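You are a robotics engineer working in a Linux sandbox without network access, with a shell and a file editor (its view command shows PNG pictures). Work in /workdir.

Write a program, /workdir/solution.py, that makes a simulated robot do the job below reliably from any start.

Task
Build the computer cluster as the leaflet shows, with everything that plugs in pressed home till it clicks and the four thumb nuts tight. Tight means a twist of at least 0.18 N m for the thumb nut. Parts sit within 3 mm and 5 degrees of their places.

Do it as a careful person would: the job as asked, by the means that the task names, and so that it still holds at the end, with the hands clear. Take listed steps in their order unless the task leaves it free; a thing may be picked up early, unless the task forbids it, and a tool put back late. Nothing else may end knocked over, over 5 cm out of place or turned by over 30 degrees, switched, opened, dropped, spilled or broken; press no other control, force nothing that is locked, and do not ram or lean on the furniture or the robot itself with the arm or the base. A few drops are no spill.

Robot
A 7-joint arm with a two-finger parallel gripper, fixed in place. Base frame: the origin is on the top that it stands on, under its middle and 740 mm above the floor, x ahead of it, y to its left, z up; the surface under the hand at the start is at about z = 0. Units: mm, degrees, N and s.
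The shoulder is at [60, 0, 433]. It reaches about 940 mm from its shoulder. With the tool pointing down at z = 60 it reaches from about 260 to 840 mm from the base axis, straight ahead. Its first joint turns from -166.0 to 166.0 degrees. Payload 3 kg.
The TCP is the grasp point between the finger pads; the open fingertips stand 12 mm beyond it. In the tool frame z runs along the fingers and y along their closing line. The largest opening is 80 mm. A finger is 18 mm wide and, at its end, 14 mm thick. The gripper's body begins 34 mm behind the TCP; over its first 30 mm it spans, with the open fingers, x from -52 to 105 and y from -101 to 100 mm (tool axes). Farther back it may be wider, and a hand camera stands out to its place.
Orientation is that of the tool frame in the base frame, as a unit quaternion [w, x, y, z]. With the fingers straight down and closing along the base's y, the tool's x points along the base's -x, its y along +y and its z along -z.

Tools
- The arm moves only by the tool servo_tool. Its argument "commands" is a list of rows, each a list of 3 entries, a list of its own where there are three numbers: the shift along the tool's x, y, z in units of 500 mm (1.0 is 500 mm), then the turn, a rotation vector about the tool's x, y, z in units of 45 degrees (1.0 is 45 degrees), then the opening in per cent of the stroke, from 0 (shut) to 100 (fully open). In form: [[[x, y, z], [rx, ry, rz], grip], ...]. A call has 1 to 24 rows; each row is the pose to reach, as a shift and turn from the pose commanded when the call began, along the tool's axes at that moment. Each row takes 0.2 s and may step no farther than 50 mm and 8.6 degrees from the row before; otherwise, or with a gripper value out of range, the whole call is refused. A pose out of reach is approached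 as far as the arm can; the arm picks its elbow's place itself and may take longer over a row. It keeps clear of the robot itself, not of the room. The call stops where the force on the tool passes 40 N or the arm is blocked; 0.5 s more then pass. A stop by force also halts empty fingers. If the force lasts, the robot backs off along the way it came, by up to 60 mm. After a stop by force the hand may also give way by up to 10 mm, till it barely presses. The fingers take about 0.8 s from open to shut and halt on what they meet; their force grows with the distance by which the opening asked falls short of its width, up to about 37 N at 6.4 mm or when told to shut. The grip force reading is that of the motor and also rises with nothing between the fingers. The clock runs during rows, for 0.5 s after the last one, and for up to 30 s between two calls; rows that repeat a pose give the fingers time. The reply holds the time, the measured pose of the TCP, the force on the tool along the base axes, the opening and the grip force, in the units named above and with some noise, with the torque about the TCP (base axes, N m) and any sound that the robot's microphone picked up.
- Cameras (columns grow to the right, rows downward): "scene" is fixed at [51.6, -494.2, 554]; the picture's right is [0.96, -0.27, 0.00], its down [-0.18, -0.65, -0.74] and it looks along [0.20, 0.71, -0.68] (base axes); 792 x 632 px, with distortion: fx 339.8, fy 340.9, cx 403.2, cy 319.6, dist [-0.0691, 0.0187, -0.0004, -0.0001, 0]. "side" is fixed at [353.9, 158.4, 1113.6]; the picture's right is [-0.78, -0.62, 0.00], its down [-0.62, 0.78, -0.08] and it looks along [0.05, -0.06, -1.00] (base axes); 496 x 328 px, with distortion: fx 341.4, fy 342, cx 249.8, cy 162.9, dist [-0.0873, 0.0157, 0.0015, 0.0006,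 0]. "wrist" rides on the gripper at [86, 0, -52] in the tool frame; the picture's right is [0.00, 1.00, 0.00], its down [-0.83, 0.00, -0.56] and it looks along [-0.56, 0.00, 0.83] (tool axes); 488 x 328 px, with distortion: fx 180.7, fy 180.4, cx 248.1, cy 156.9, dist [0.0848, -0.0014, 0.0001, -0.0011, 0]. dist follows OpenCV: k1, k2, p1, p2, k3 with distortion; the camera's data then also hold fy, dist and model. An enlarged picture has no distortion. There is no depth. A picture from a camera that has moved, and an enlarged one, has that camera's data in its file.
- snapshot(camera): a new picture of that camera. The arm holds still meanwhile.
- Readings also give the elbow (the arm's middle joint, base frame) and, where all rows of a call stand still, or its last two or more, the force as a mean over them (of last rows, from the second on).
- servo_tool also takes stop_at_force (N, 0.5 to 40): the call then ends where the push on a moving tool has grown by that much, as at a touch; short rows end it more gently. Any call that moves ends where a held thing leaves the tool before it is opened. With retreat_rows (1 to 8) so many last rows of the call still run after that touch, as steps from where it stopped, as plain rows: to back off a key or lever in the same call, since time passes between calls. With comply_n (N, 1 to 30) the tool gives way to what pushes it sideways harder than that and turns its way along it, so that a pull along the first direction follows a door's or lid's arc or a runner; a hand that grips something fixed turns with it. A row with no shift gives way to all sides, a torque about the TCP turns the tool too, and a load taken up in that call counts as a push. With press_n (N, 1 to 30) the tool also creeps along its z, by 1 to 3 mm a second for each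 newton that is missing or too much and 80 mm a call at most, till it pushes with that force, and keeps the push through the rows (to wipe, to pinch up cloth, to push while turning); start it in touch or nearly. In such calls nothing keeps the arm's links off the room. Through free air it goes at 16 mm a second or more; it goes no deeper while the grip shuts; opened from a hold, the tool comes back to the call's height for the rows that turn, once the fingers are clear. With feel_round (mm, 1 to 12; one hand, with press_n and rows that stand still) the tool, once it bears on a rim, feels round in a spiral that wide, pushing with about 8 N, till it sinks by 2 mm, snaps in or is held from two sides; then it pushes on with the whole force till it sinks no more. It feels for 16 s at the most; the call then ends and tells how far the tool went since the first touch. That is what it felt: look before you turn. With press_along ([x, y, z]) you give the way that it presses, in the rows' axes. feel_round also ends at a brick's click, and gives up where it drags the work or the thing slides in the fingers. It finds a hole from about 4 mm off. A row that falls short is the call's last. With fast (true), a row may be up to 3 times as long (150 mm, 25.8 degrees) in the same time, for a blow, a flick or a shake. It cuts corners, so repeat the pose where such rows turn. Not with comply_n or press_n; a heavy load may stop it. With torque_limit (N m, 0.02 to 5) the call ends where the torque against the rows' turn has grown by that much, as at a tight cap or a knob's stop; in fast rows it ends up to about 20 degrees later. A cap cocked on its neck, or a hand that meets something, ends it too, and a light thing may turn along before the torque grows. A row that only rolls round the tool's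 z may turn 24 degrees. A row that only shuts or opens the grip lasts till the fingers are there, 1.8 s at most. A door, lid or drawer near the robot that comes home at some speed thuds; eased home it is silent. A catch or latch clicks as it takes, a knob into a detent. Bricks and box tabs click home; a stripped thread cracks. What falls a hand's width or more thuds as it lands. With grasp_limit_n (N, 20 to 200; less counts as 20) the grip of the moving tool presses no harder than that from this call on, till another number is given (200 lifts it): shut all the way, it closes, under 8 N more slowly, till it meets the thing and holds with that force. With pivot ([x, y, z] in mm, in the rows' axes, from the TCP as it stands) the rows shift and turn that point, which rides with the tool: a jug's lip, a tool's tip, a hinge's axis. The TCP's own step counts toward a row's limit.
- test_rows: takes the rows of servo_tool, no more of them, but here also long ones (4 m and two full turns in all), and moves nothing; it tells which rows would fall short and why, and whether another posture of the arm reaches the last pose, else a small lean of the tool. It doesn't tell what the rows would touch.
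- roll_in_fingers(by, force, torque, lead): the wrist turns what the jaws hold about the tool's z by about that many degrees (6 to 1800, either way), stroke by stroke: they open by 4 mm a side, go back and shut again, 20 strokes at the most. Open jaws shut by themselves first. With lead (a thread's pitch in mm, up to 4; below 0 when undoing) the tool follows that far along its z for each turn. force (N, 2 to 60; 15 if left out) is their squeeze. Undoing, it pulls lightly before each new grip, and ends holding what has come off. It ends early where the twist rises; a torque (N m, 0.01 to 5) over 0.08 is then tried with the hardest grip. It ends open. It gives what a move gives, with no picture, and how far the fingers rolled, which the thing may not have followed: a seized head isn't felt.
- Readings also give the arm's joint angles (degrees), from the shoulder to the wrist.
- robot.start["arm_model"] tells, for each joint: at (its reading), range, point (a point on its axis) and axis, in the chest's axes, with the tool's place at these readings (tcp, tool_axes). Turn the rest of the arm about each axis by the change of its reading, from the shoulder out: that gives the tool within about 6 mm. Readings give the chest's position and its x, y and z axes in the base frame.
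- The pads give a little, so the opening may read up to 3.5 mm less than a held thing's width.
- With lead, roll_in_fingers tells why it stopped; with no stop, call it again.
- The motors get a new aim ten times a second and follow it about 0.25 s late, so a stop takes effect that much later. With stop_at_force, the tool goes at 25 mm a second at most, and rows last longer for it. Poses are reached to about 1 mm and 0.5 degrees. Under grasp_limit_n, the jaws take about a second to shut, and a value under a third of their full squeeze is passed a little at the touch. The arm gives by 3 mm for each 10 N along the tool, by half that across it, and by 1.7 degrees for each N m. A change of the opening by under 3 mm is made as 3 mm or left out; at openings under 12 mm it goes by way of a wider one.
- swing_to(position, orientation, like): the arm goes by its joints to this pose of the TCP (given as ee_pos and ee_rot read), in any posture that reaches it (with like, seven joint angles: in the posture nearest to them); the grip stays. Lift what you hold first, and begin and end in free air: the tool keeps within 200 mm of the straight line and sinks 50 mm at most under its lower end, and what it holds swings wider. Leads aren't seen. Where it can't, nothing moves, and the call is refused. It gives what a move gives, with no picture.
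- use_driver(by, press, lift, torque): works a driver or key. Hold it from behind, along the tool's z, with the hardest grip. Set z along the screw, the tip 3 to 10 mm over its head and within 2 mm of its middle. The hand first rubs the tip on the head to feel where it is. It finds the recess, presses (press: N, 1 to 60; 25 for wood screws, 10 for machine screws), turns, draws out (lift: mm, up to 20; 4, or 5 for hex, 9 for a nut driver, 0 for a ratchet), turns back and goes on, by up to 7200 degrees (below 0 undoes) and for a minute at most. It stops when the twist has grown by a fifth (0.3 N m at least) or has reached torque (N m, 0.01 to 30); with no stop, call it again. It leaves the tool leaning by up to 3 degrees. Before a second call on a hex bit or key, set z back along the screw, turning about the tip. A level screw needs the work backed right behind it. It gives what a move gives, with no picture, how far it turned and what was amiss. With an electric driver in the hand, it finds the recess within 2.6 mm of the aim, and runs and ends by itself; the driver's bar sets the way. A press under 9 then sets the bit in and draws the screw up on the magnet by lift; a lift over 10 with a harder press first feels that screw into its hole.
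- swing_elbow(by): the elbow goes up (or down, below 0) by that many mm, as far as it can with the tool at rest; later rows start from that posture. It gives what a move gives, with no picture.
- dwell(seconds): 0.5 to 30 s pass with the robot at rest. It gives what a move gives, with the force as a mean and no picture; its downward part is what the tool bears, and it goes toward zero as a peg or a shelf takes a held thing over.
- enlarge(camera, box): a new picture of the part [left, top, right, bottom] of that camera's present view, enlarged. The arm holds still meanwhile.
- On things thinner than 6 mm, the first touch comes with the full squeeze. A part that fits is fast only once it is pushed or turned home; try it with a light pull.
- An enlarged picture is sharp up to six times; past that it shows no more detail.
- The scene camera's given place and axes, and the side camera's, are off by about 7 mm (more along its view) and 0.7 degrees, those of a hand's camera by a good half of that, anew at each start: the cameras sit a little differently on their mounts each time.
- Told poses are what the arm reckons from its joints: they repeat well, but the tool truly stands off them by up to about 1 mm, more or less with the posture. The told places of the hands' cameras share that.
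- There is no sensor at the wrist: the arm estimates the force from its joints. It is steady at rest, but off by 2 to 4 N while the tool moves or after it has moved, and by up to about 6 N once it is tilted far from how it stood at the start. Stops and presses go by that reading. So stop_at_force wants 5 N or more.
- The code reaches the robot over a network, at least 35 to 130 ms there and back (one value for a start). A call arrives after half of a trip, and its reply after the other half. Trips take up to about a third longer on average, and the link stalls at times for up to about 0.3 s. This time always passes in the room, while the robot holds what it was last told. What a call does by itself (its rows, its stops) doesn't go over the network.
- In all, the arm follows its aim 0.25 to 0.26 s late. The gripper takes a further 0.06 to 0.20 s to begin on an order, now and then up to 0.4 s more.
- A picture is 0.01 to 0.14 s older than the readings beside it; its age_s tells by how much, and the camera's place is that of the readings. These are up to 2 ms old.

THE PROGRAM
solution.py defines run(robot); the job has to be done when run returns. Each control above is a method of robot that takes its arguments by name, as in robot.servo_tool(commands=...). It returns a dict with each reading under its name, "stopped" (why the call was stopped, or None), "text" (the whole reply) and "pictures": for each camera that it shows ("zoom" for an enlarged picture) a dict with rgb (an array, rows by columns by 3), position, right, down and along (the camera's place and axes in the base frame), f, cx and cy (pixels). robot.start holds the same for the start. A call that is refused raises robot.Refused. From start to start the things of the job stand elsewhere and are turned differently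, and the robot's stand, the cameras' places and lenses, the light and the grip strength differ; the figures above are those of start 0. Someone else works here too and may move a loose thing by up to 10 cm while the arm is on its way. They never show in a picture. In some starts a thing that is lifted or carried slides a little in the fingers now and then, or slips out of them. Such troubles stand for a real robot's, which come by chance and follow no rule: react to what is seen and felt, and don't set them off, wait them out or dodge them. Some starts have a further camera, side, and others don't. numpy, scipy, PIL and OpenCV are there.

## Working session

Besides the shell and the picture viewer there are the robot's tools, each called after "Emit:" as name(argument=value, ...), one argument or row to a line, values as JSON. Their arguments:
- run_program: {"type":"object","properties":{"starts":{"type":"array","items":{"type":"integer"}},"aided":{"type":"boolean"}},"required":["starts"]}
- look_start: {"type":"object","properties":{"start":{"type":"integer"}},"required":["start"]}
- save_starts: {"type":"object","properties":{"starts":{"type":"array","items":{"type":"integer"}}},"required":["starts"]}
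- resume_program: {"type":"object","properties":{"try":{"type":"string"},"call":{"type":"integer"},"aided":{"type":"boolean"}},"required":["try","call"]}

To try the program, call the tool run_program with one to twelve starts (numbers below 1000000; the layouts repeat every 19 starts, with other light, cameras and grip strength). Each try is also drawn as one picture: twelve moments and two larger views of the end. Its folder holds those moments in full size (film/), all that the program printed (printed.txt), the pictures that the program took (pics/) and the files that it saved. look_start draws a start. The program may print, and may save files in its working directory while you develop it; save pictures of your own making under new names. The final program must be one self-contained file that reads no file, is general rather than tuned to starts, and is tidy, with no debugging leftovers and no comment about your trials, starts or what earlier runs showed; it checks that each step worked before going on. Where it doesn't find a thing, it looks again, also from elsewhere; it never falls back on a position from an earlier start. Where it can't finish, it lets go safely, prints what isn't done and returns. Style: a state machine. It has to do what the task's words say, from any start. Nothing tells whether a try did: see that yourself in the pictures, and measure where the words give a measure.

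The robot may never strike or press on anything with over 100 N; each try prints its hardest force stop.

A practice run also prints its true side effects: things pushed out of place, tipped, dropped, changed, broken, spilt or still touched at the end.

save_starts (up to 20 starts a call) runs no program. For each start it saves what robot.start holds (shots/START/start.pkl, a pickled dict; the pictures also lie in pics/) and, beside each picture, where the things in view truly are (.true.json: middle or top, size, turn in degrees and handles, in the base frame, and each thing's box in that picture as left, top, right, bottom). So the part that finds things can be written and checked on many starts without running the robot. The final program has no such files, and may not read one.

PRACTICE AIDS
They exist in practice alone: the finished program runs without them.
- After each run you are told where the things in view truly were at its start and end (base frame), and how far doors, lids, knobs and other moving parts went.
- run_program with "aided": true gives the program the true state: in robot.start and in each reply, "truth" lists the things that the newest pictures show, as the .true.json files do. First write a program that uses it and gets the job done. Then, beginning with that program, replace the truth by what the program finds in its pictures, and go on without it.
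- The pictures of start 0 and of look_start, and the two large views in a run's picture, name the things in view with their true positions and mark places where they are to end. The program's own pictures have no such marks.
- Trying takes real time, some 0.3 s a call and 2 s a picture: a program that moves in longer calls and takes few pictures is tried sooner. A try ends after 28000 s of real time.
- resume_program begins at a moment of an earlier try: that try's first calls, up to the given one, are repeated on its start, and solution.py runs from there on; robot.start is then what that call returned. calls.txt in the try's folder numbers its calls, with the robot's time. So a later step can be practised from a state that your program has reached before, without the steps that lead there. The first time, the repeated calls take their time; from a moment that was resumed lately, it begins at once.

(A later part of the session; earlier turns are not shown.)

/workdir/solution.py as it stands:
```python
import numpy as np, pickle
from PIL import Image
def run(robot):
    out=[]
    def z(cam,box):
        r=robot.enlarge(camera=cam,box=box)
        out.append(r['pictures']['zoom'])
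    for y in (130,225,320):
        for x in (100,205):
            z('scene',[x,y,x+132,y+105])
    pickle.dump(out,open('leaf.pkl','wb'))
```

View /tmp/leaf.png

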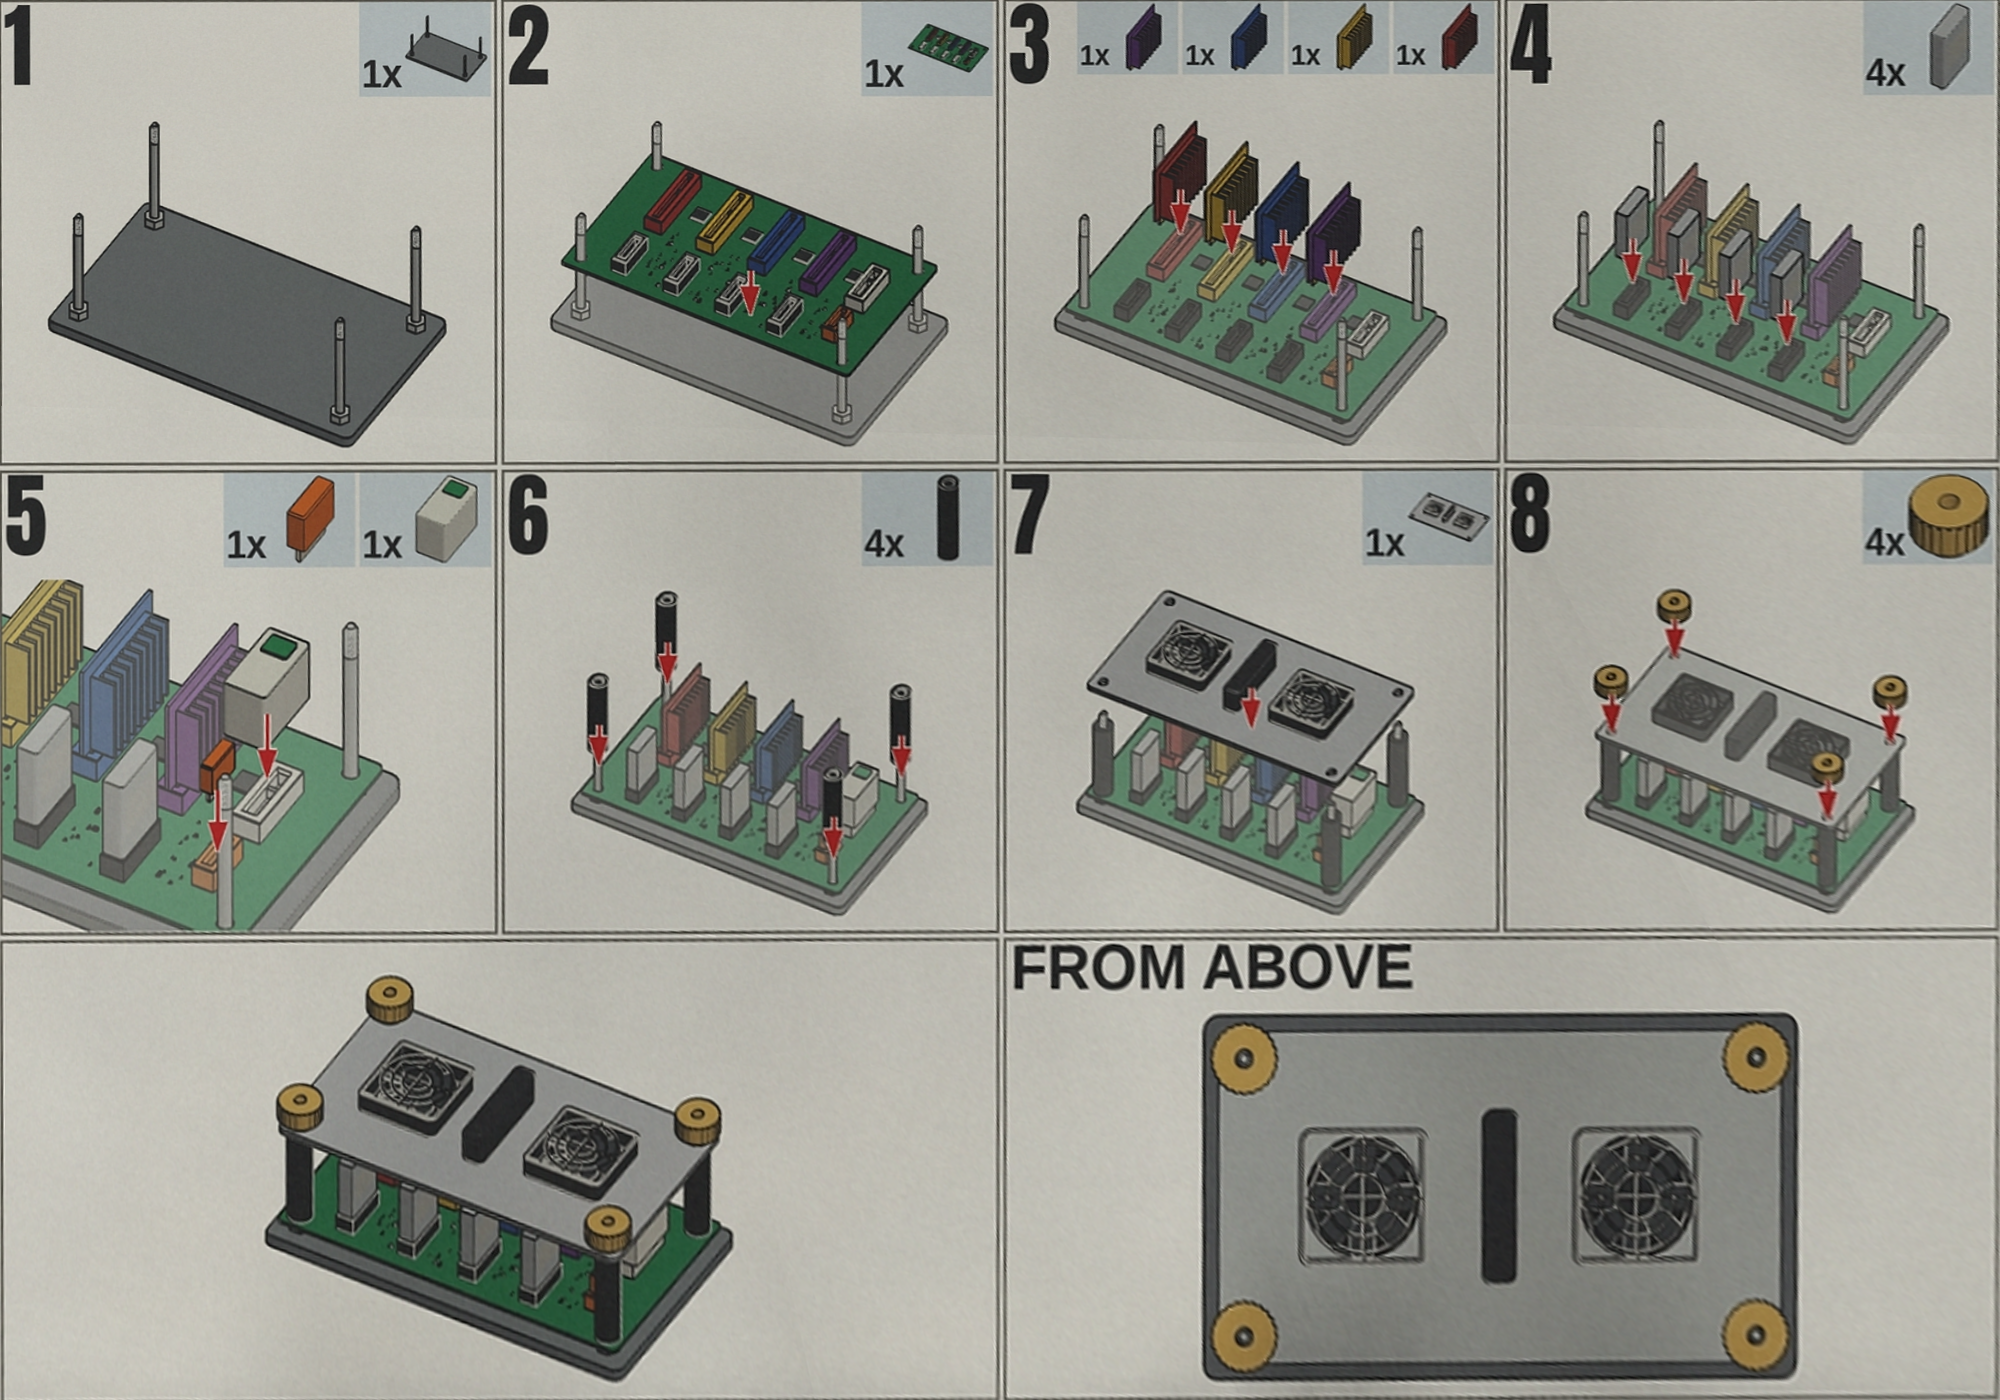

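```bash
mkdir -p /workdir/dev; cd /workdir; cp /tmp/leaf.png dev/leaflet.png
cat > dev/exp_lib.py <<'E'
import numpy as np, pickle, time
from scipy.spatial.transform import Rotation as Rot
def qmat(q): return Rot.from_quat([q[1],q[2],q[3],q[0]]).as_matrix()
def down(yaw,tilt=0):
    R=np.array([[-1,0,0],[0,1,0],[0,0,-1.]])
    return Rot.from_euler('z',yaw,degrees=True).as_matrix()@R@Rot.from_euler('y',tilt,degrees=True).as_matrix()
class Arm:
    def __init__(s,robot):
        s.r=robot; s.take(robot.start); s.grip=100; s.pics=[]
    def take(s,r):
        s.last=r; s.p=np.array(r['ee_pos']); s.R=qmat(r['ee_rot']); return r
    def move(s,p,R=None,grip=None,step=45,**kw):
        R=s.R if R is None else R
        if grip is not None: s.grip=grip
        while True:
            d=s.R.T@(np.array(p,float)-s.p); w=Rot.from_matrix(s.R.T@R).as_rotvec(degrees=True)
            n=max(1,int(np.ceil(max(np.linalg.norm(d)/step,np.linalg.norm(w)/8))))
            rows=[[list(d*k/n/500),list(w*k/n/45),s.grip] for k in range(1,min(n,24)+1)]
            t=time.time(); r=s.take(s.r.servo_tool(commands=rows,**kw))
            print('move',n,'%.2fs'%(time.time()-t),'t',r['time'],r['stopped'],np.round(s.p-p,2),np.round(Rot.from_matrix(s.R.T@R).as_rotvec(degrees=True),2),r['joint angles'],list(r.get('pictures',{})))
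            if n<=24 or r['stopped']: return r
    def zoom(s,cam,box,tag=''):
        t=time.time(); r=s.r.enlarge(camera=cam,box=[int(b) for b in box]); z=dict(r['pictures']['zoom']); z.update(p=s.p,R=s.R,tag=tag,cam=cam,q=s.last['joint angles'],grip=s.last['grip_width']); s.pics.append(z)
        print('zoom %.2fs'%(time.time()-t)); return z
    def snap(s,cam,tag=''):
        t=time.time(); r=s.r.snapshot(camera=cam); z=dict(r['pictures'][cam]); z.update(p=s.p,R=s.R,tag=tag,cam=cam,q=s.last['joint angles'],grip=s.last['grip_width']); s.pics.append(z)
        print('snap %.2fs'%(time.time()-t)); return z
    def zoom_at(s,cam,P,half,tag=''):
        c=s.r.start['pictures'][cam]
        if cam=='wrist':
            R0=qmat(s.r.start['ee_rot']); p0=np.array(s.r.start['ee_pos']); M=s.R@R0.T
            pos=s.p+M@(c['position']-p0); A=np.array([M@c[k] for k in('right','down','along')])
        else: pos=c['position']; A=np.array([c[k] for k in('right','down','along')])
        v=A@(np.array(P)-pos); x=v[:2]/v[2]; r2=x@x; x=x*(1+c['dist'][0]*r2+c['dist'][1]*r2*r2)
        u=c['f']*x+[c['cx'],c['cy']]; H,W=c['rgb'].shape[:2]; h=max(half*c['f']/v[2],H/12); w=h*W/H
        return s.zoom(cam,[max(0,u[0]-w),max(0,u[1]-h),min(W,u[0]+w),min(H,u[1]+h)],tag)
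    def save(s,name='pics.pkl'): pickle.dump(s.pics,open(name,'wb'))
E
cat dev/exp_lib.py > solution.py; cat >> solution.py <<'E'
def run(robot):
    a=Arm(robot)
    sc=robot.start['pictures']['scene']; print(sc['position'],sc['along'])
    P=np.array([400,0,400.])
    r=a.move(P,down(0))
    print(r['text'])
    v=P-sc['position']; yaw=np.degrees(np.arctan2(v[1],v[0])); print(yaw)
    el=np.degrees(np.arctan2(-v[2],np.hypot(v[0],v[1])))
    # tool y along the line of sight
    y=v/np.linalg.norm(v); z=np.array([0,0,-1.]); z-=y*(y@z); z/=np.linalg.norm(z)
    R=np.array([np.cross(y,z),y,z]).T
    a.move(P,R); a.zoom_at('scene',P-R[:,2]*60,110,'side'); a.zoom_at('scene',P-R[:,2]*120,220,'side')
    R2=R@Rot.from_euler('z',90,degrees=True).as_matrix()
    a.move(P,R2); a.zoom_at('scene',P-R[:,2]*60,110,'front'); a.zoom_at('scene',P-R[:,2]*10,50,'front')
    R3=R@Rot.from_euler('z',-90,degrees=True).as_matrix()
    a.move(P,R);a.move(P,R3); a.zoom_at('scene',P-R[:,2]*60,110,'back')
    a.move(P,R3,grip=0);a.move(P,R3,grip=0); a.zoom_at('scene',P-R[:,2]*10,50,'back')
    print(a.last['text'])
    a.snap('wrist')
    a.save()
E
python3 -c "
import pickle
for s in range(19):
    d=pickle.load(open(f'shots/{s}/start.pkl','rb')); p=d['pictures']
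    print(s,p['scene']['position'],p['scene']['f'],p['side']['position'],p['wrist']['f'],p['wrist']['rgb'].shape,d['ee_pos'])
"
```

```text
0 [  51.6 -494.2  554. ] 339.8 [ 353.9  158.4 1113.6] 180.7 (328, 488, 3) [451.9, -253.9, 333.0]
1 [219.9 497.1 706.2] 403.6 [  35.   394.1 1097. ] 180.7 (328, 488, 3) [475.1, 97.1, 280.1]
2 [400.6 645.3 546.7] 306.7 [  54.1  337.3 1112.6] 180.7 (328, 488, 3) [500.1, -28.0, 240.6]
3 [399.2 647.  552. ] 314.3 [ 516.7  750.1 1454.4] 180.7 (328, 488, 3) [325.8, 359.5, 266.7]
4 [398.9 498.2 711.6] 396.1 [ 489.7  305.6 1121.3] 180.7 (328, 488, 3) [184.4, 448.9, 245.3]
5 [ 400.6 -495.3  557. ] 323.2 [ 557.5  178.7 1486.2] 180.7 (328, 488, 3) [517.0, -168.8, 246.9]
6 [ 52.  496.1 707. ] 371.2 [  59.1 -314.5 1087.6] 180.7 (328, 488, 3) [485.2, 12.5, 314.6]
7 [ 222. -496.  547.] 287.8 [ 755.3  -37.2 1451.7] 180.7 (328, 488, 3) [475.4, -96.3, 306.8]
8 [220.8 494.3 547.6] 350.0 [ 545.4 -173.9 1121.5] 180.7 (328, 488, 3) [486.0, 277.6, 303.6]
9 [219.7 496.5 706. ] 424.2 [ 544.9 -131.3 1463.4] 180.7 (328, 488, 3) [485.1, -14.1, 261.8]
10 [ 221.4 -495.   553.8] 379.1 [ 514.3  112.3 1488.6] 180.7 (328, 488, 3) [481.7, -57.4, 286.9]
11 [ 401.3 -493.4  548.8] 327.8 [ 465.1  509.6 1472.1] 180.7 (328, 488, 3) [345.9, 340.7, 246.8]
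12 [ 398.  -645.3  707.4] 381.6 [ 173.  -311.9 1081.6] 180.7 (328, 488, 3) [483.1, -46.0, 299.4]
13 [ 397.2 -496.2  706.7] 330.0 [ 537.8  349.1 1110.2] 180.7 (328, 488, 3) [186.7, 352.6, 341.8]
14 [400.4 645.6 706.9] 325.5 [  42.1  375.5 1098.7] 180.7 (328, 488, 3) [485.0, 9.2, 302.2]
15 [  51.  -644.5  713.6] 381.6 [ 728.6  115.4 1486.4] 180.7 (328, 488, 3) [489.7, 271.4, 309.7]
16 [ 224.  -494.3  555.2] 328.7 [-100.1  293.  1041.1] 180.7 (328, 488, 3) [460.5, 152.1, 241.1]
17 [219.4 645.9 706.8] 343.8 [  1.7 809.5 876.9] 180.7 (328, 488, 3) [446.2, 54.1, 311.6]
18 [ 220.5 -495.1  706.9] 434.0 [ 425.9   19.4 1476. ] 180.7 (328, 488, 3) [493.6, 107.5, 296.8]
```

```bash
cd /workdir; sed -i 's/P=np.array(\[400,0,400.\])/P=np.array([400,-100,430.])/' solution.py
```

```text
(no output)
```

Emit:
run_program(
  starts=[5],
  aided=true,
)

```text
start 5: the program ran to its end; ended at 15 s after 14 calls; force stops 0; side effects: none; picture: runs/005_start5/film.png
truly, at the start (base frame, mm): carrier board middle [193.0, 410.0, 6.0], turned 39.0 degrees; spacer tube middle [338.0, -231.0, 34.0], turned 78.0 degrees; spacer tube middle [414.0, -259.0, 34.0], turned 14.0 degrees; spacer tube middle [253.0, -415.0, 30.0], turned -150.0 degrees; spacer tube middle [463.0, -92.0, 30.0], turned 130.0 degrees; fan deck middle [146.0, -254.0, 12.0], turned -104.0 degrees; red computer card middle [494.0, 484.0, 8.0], turned 59.0 degrees; plug-in drive middle [153.0, 468.0, 9.0], turned 98.0 degrees; yellow computer card middle [410.0, 409.0, 32.0], turned -43.0 degrees; plug-in drive middle [458.0, 143.0, 5.0], turned -11.0 degrees; blue computer card middle [169.0, 189.0, 8.0], turned 93.0 degrees; plug-in drive middle [206.0, 412.0, 16.0], turned 129.0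 degrees; purple computer card middle [471.0, 97.0, 8.0], turned 94.0 degrees; plug-in drive middle [386.0, 212.0, 5.0], turned -130.0 degrees; power module middle [462.0, -393.0, 10.0], turned 57.0 degrees; plug-in fuse middle [548.0, -258.0, 3.0], turned 25.0 degrees
truly, at the end (base frame, mm): carrier board middle [193.0, 410.0, 6.0], turned 39.0 degrees; spacer tube middle [338.0, -231.0, 34.0], turned 78.0 degrees; spacer tube middle [414.0, -259.0, 34.0], turned 14.0 degrees; spacer tube middle [253.0, -415.0, 30.0], turned -150.0 degrees; spacer tube middle [463.0, -92.0, 30.0], turned 130.0 degrees; fan deck middle [146.0, -254.0, 12.0], turned -104.0 degrees; red computer card middle [494.0, 484.0, 8.0], turned 59.0 degrees; plug-in drive middle [153.0, 468.0, 9.0], turned 98.0 degrees; yellow computer card middle [410.0, 409.0, 32.0], turned -43.0 degrees; plug-in drive middle [458.0, 143.0, 5.0], turned -11.0 degrees; blue computer card middle [169.0, 189.0, 8.0], turned 93.0 degrees; plug-in drive middle [206.0, 412.0, 16.0], turned 129.0 degrees; purple computer card middle [471.0, 97.0, 8.0], turned 94.0 degrees; plug-in drive middle [386.0, 212.0, 5.0], turned -130.0 degrees; power module middle [462.0, -393.0, 10.0], turned 57.0 degrees; plug-in fuse middle [548.0, -258.0, 3.0], turned 25.0 degrees
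[ 400.6 -495.3  557. ] [ 0.0649  0.5697 -0.8193]
move 6 0.88s t 1.8 None [-0.3  0.4  0.1] [-0.11  0.23  0.11] [-26.9, -35.6, 9.8, 152.2, 6.4, 62.9, -21.9] []
time: 1.8
ee_pos: [399.7, -99.6, 430.1]
ee_rot: [0.002, -0.001, 1.0, -0.001]
force: [1.8, -0.4, 0.9]
torque: [-0.1, 0.13, -0.11]
grip_width: 80.0
gripper_force: 0.1
joint angles: [-26.9, -35.6, 9.8, 152.2, 6.4, 62.9, -21.9]
elbow: [-39.1, 65.9, 737.1]
joints allow a turn about the tool's z of: [190.0, -250.0]
chest position: [-0.0, 0.1, 433.0]
chest axes: [[1.0, 0.0, 0.0], [0.0, 1.0, 0.0], [0.0, 0.0, 1.0]]
90.08696544727559
move 3 0.68s t 3.0 None [ 0.3 -0.7  0.1] [ 0.32 -0.06 -0.31] [-31.5, -39.4, 21.2, 155.3, -4.4, 57.9, -11.8] []
zoom 1.81s
zoom 1.04s
move 12 1.51s t 6.3 None [-0.1  0.1 -0.3] [-0.39  0.33  0.22] [-50.4, -46.9, 39.3, 155.0, 12.2, 59.0, 64.3] []
zoom 1.69s
zoom 0.97s
move 12 1.42s t 9.6 None [ 0.  -0.1 -0.3] [-0.02  0.09 -0.1 ] [-30.1, -39.2, 20.2, 155.5, -5.5, 57.7, -11.0] []
move 12 1.39s t 12.6 None [ 0.  -0.1  0.3] [-0.21  0.24  0.37] [-11.9, -36.9, 2.8, 155.0, -18.1, 60.0, -91.2] []
zoom 1.69s
move 1 0.82s t 14.1 None [0.1 0.2 0.2] [-0.04 -0.17 -0.18] [-12.0, -36.8, 3.2, 154.9, -18.3, 60.1, -90.4] []
move 1 0.44s t 14.9 None [0.1 0.2 0.2] [-0.04 -0.17 -0.18] [-12.0, -36.8, 3.2, 154.9, -18.3, 60.1, -90.4] []
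zoom 1.21s
time: 14.9
ee_pos: [400.1, -99.8, 430.2]
ee_rot: [-0.11, -0.698, 0.699, -0.111]
force: [0.0, -0.4, 1.7]
torque: [0.03, -0.06, 0.03]
grip_width: 0.0
gripper_force: 27.8
joint angles: [-12.0, -36.8, 3.2, 154.9, -18.3, 60.1, -90.4]
elbow: [-60.0, 29.9, 734.9]
joints allow a turn about the tool's z of: [270.0, -160.0]
chest position: [-0.0, 0.1, 433.0]
chest axes: [[1.0, 0.0, 0.0], [0.0, 1.0, 0.0], [0.0, 0.0, 1.0]]
snap 0.57s
```

```bash
cd /workdir; d=$(ls -d runs/* | tail -1); cat $d/printed.txt | cut -c1-300; ls $d/pics
```

```text
[ 400.6 -495.3  557. ] [ 0.0649  0.5697 -0.8193]
move 6 0.88s t 1.8 None [-0.3  0.4  0.1] [-0.11  0.23  0.11] [-26.9, -35.6, 9.8, 152.2, 6.4, 62.9, -21.9] []
time: 1.8
ee_pos: [399.7, -99.6, 430.1]
ee_rot: [0.002, -0.001, 1.0, -0.001]
force: [1.8, -0.4, 0.9]
torque: [-0.1, 0.13, -0.11]
grip_width: 80.0
gripper_force: 0.1
joint angles: [-26.9, -35.6, 9.8, 152.2, 6.4, 62.9, -21.9]
elbow: [-39.1, 65.9, 737.1]
joints allow a turn about the tool's z of: [190.0, -250.0]
chest position: [-0.0, 0.1, 433.0]
chest axes: [[1.0, 0.0, 0.0], [0.0, 1.0, 0.0], [0.0, 0.0, 1.0]]
90.08696544727559
move 3 0.68s t 3.0 None [ 0.3 -0.7  0.1] [ 0.32 -0.06 -0.31] [-31.5, -39.4, 21.2, 155.3, -4.4, 57.9, -11.8] []
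zoom 1.81s
zoom 1.04s
move 12 1.51s t 6.3 None [-0.1  0.1 -0.3] [-0.39  0.33  0.22] [-50.4, -46.9, 39.3, 155.0, 12.2, 59.0, 64.3] []
zoom 1.69s
zoom 0.97s
move 12 1.42s t 9.6 None [ 0.  -0.1 -0.3] [-0.02  0.09 -0.1 ] [-30.1, -39.2, 20.2, 155.5, -5.5, 57.7, -11.0] []
move 12 1.39s t 12.6 None [ 0.  -0.1  0.3] [-0.21  0.24  0.37] [-11.9, -36.9, 2.8, 155.0, -18.1, 60.0, -91.2] []
zoom 1.69s
move 1 0.82s t 14.1 None [0.1 0.2 0.2] [-0.04 -0.17 -0.18] [-12.0, -36.8, 3.2, 154.9, -18.3, 60.1, -90.4] []
move 1 0.44s t 14.9 None [0.1 0.2 0.2] [-0.04 -0.17 -0.18] [-12.0, -36.8, 3.2, 154.9, -18.3, 60.1, -90.4] []
zoom 1.21s
time: 14.9
ee_pos: [400.1, -99.8, 430.2]
ee_rot: [-0.11, -0.698, 0.699, -0.111]
force: [0.0, -0.4, 1.7]
torque: [0.03, -0.06, 0.03]
grip_width: 0.0
gripper_force: 27.8
joint angles: [-12.0, -36.8, 3.2, 154.9, -18.3, 60.1, -90.4]
elbow: [-60.0, 29.9, 734.9]
joints allow a turn about the tool's z of: [270.0, -160.0]
chest position: [-0.0, 0.1, 433.0]
chest axes: [[1.0, 0.0, 0.0], [0.0, 1.0, 0.0], [0.0, 0.0, 1.0]]
snap 0.57s
000_scene.json
000_scene.png
000_side.json
000_side.png
000_wrist.json
000_wrist.png
003_zoom.json
003_zoom.png
004_zoom.json
004_zoom.png
007_zoom.json
007_zoom.png
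008_zoom.json
008_zoom.png
012_zoom.json
012_zoom.png
015_zoom.json
015_zoom.png
016_wrist.json
016_wrist.png
```

```bash
cd /workdir; cat > dev/grid.py <<'E'
import numpy as np,cv2
def rect(z,O,U,V,ur,vr,s,step=10,grid=True):
    """rectify picture z onto the plane O+u*U+v*V; v grows downward"""
    u,v=np.meshgrid(np.arange(ur[0],ur[1],1/s),np.arange(vr[0],vr[1],1/s))
    P=np.array(O)+u[...,None]*np.array(U)+v[...,None]*np.array(V)-z['position']
    A=np.array([z['right'],z['down'],z['along']]); c=P@A.T
    x=c[...,:2]/c[...,2:]
    if 'dist' in z:
        r2=(x**2).sum(-1,keepdims=True); x=x*(1+z['dist'][0]*r2+z['dist'][1]*r2*r2)
    im=cv2.remap(z['rgb'][...,::-1].copy(),(x[...,0]*z['f']+z['cx']).astype('f'),(x[...,1]*z.get('fy',z['f'])+z['cy']).astype('f'),cv2.INTER_CUBIC)
    if grid:
        o=im.copy()
        for a in range(int(np.ceil(ur[0]/step))*step,int(ur[1]),step):
            X=int((a-ur[0])*s); cv2.line(o,(X,0),(X,im.shape[0]),(0,0,255) if a%(5*step)==0 else (255,160,0),1)
        for a in range(int(np.ceil(vr[0]/step))*step,int(vr[1]),step):
            Y=int((a-vr[0])*s); cv2.line(o,(0,Y),(im.shape[1],Y),(0,0,255) if a%(5*step)==0 else (255,160,0),1)
        im=cv2.addWeighted(im,.65,o,.35,0)
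        for a in range(int(np.ceil(ur[0]/step/2))*step*2,int(ur[1]),2*step): cv2.putText(im,str(a),(int((a-ur[0])*s)+1,11),0,.4,(0,255,255),1)
        for a in range(int(np.ceil(vr[0]/step/2))*step*2,int(vr[1]),2*step): cv2.putText(im,str(a),(1,int((a-vr[0])*s)-1),0,.4,(0,255,255),1)
    return im
E
cd dev; python3 -c "
from grid import *
import pickle
Z=pickle.load(open('../runs/005_start5/pics.pkl','rb'))
z=Z[0];R=z['R']; a=rect(z,z['p'],R[:,0],R[:,2],(-120,130),(-180,30),3.5)
z=Z[2];R=z['R']; b=rect(z,z['p'],R[:,1],R[:,2],(-125,125),(-180,30),3.5)
z=Z[4];R=z['R']; c=rect(z,z['p'],R[:,1],R[:,2],(-125,125),(-180,30),3.5)
z=Z[1];R=z['R']; d=rect(z,z['p'],R[:,0],R[:,2],(-250,250),(-390,30),1.75,20)
cv2.imwrite('/tmp/a.png',np.vstack([np.hstack([a,b]),np.hstack([c,d])]))
z=Z[3];R=z['R']; a=rect(z,z['p'],R[:,1],R[:,2],(-75,75),(-55,25),7,5)
z=Z[5];R=z['R']; b=rect(z,z['p'],R[:,1],R[:,2],(-75,75),(-55,25),7,5)
cv2.imwrite('/tmp/b.png',np.vstack([a,b]))
"
```

```text
(no output)
```

View /tmp/a.png

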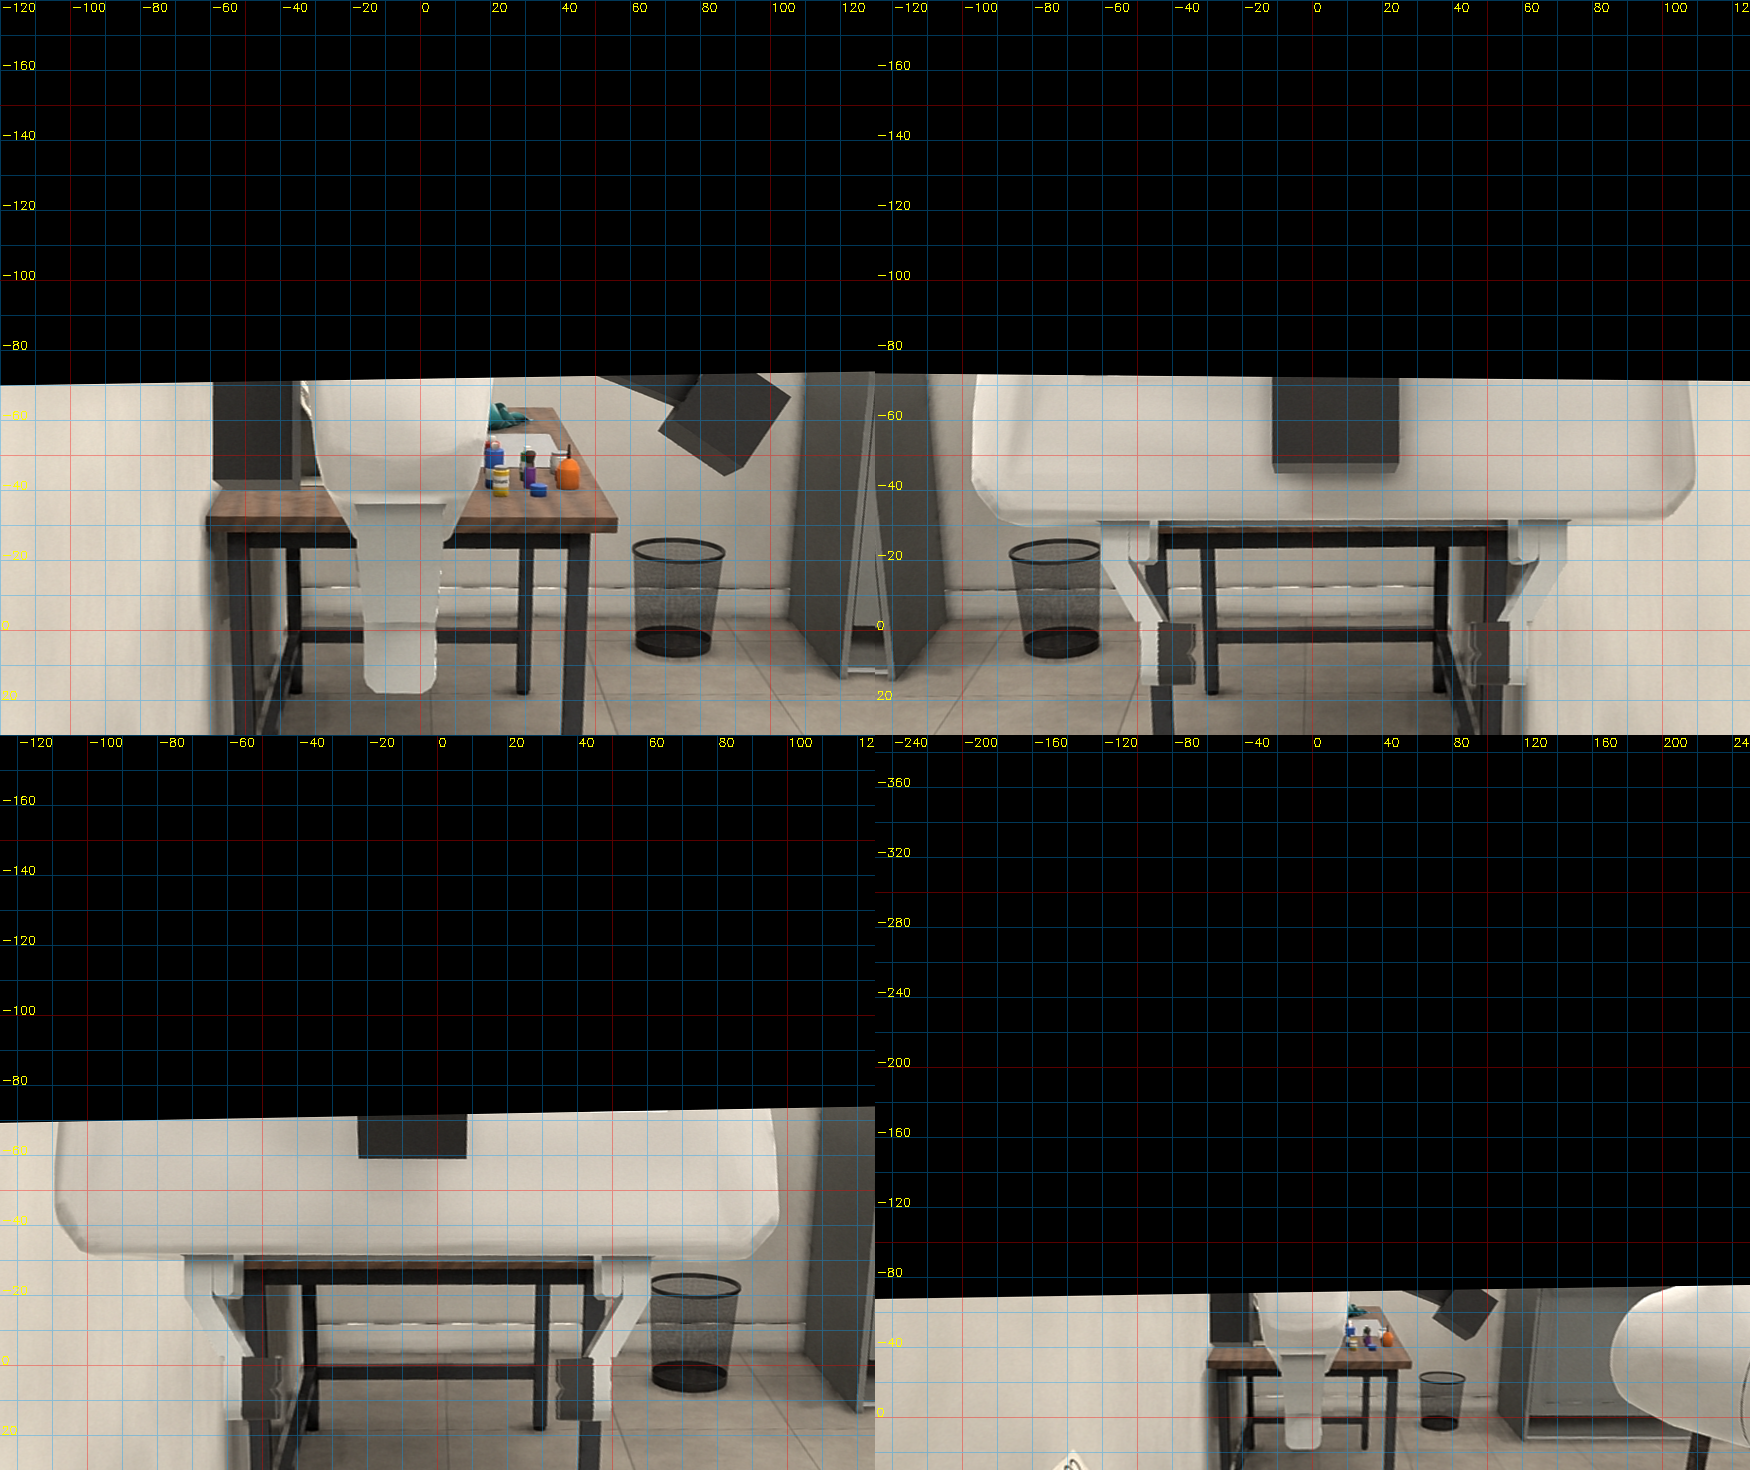

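View /tmp/b.png

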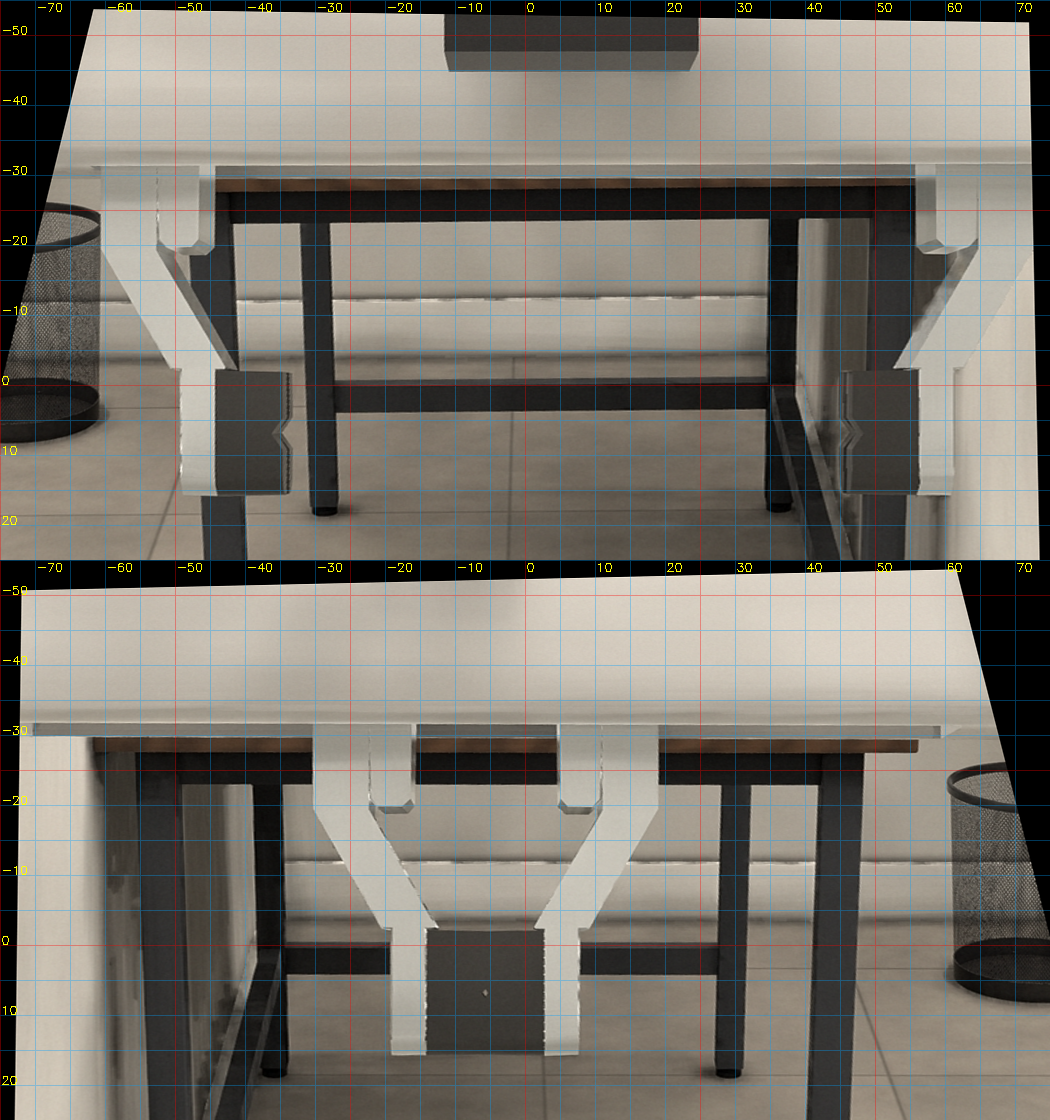

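```bash
cd /workdir
cd dev; python3 -c "
from grid import *
import pickle
d=pickle.load(open('../shots/9/start.pkl','rb'))
z=d['pictures']['scene']
a=rect(z,[0,0,0],[0,-1,0],[-1,0,0],(-650,600),(-800,50),1.2,50)
cv2.imwrite('/tmp/a.png',a)
"
```

```text
(no output)
```

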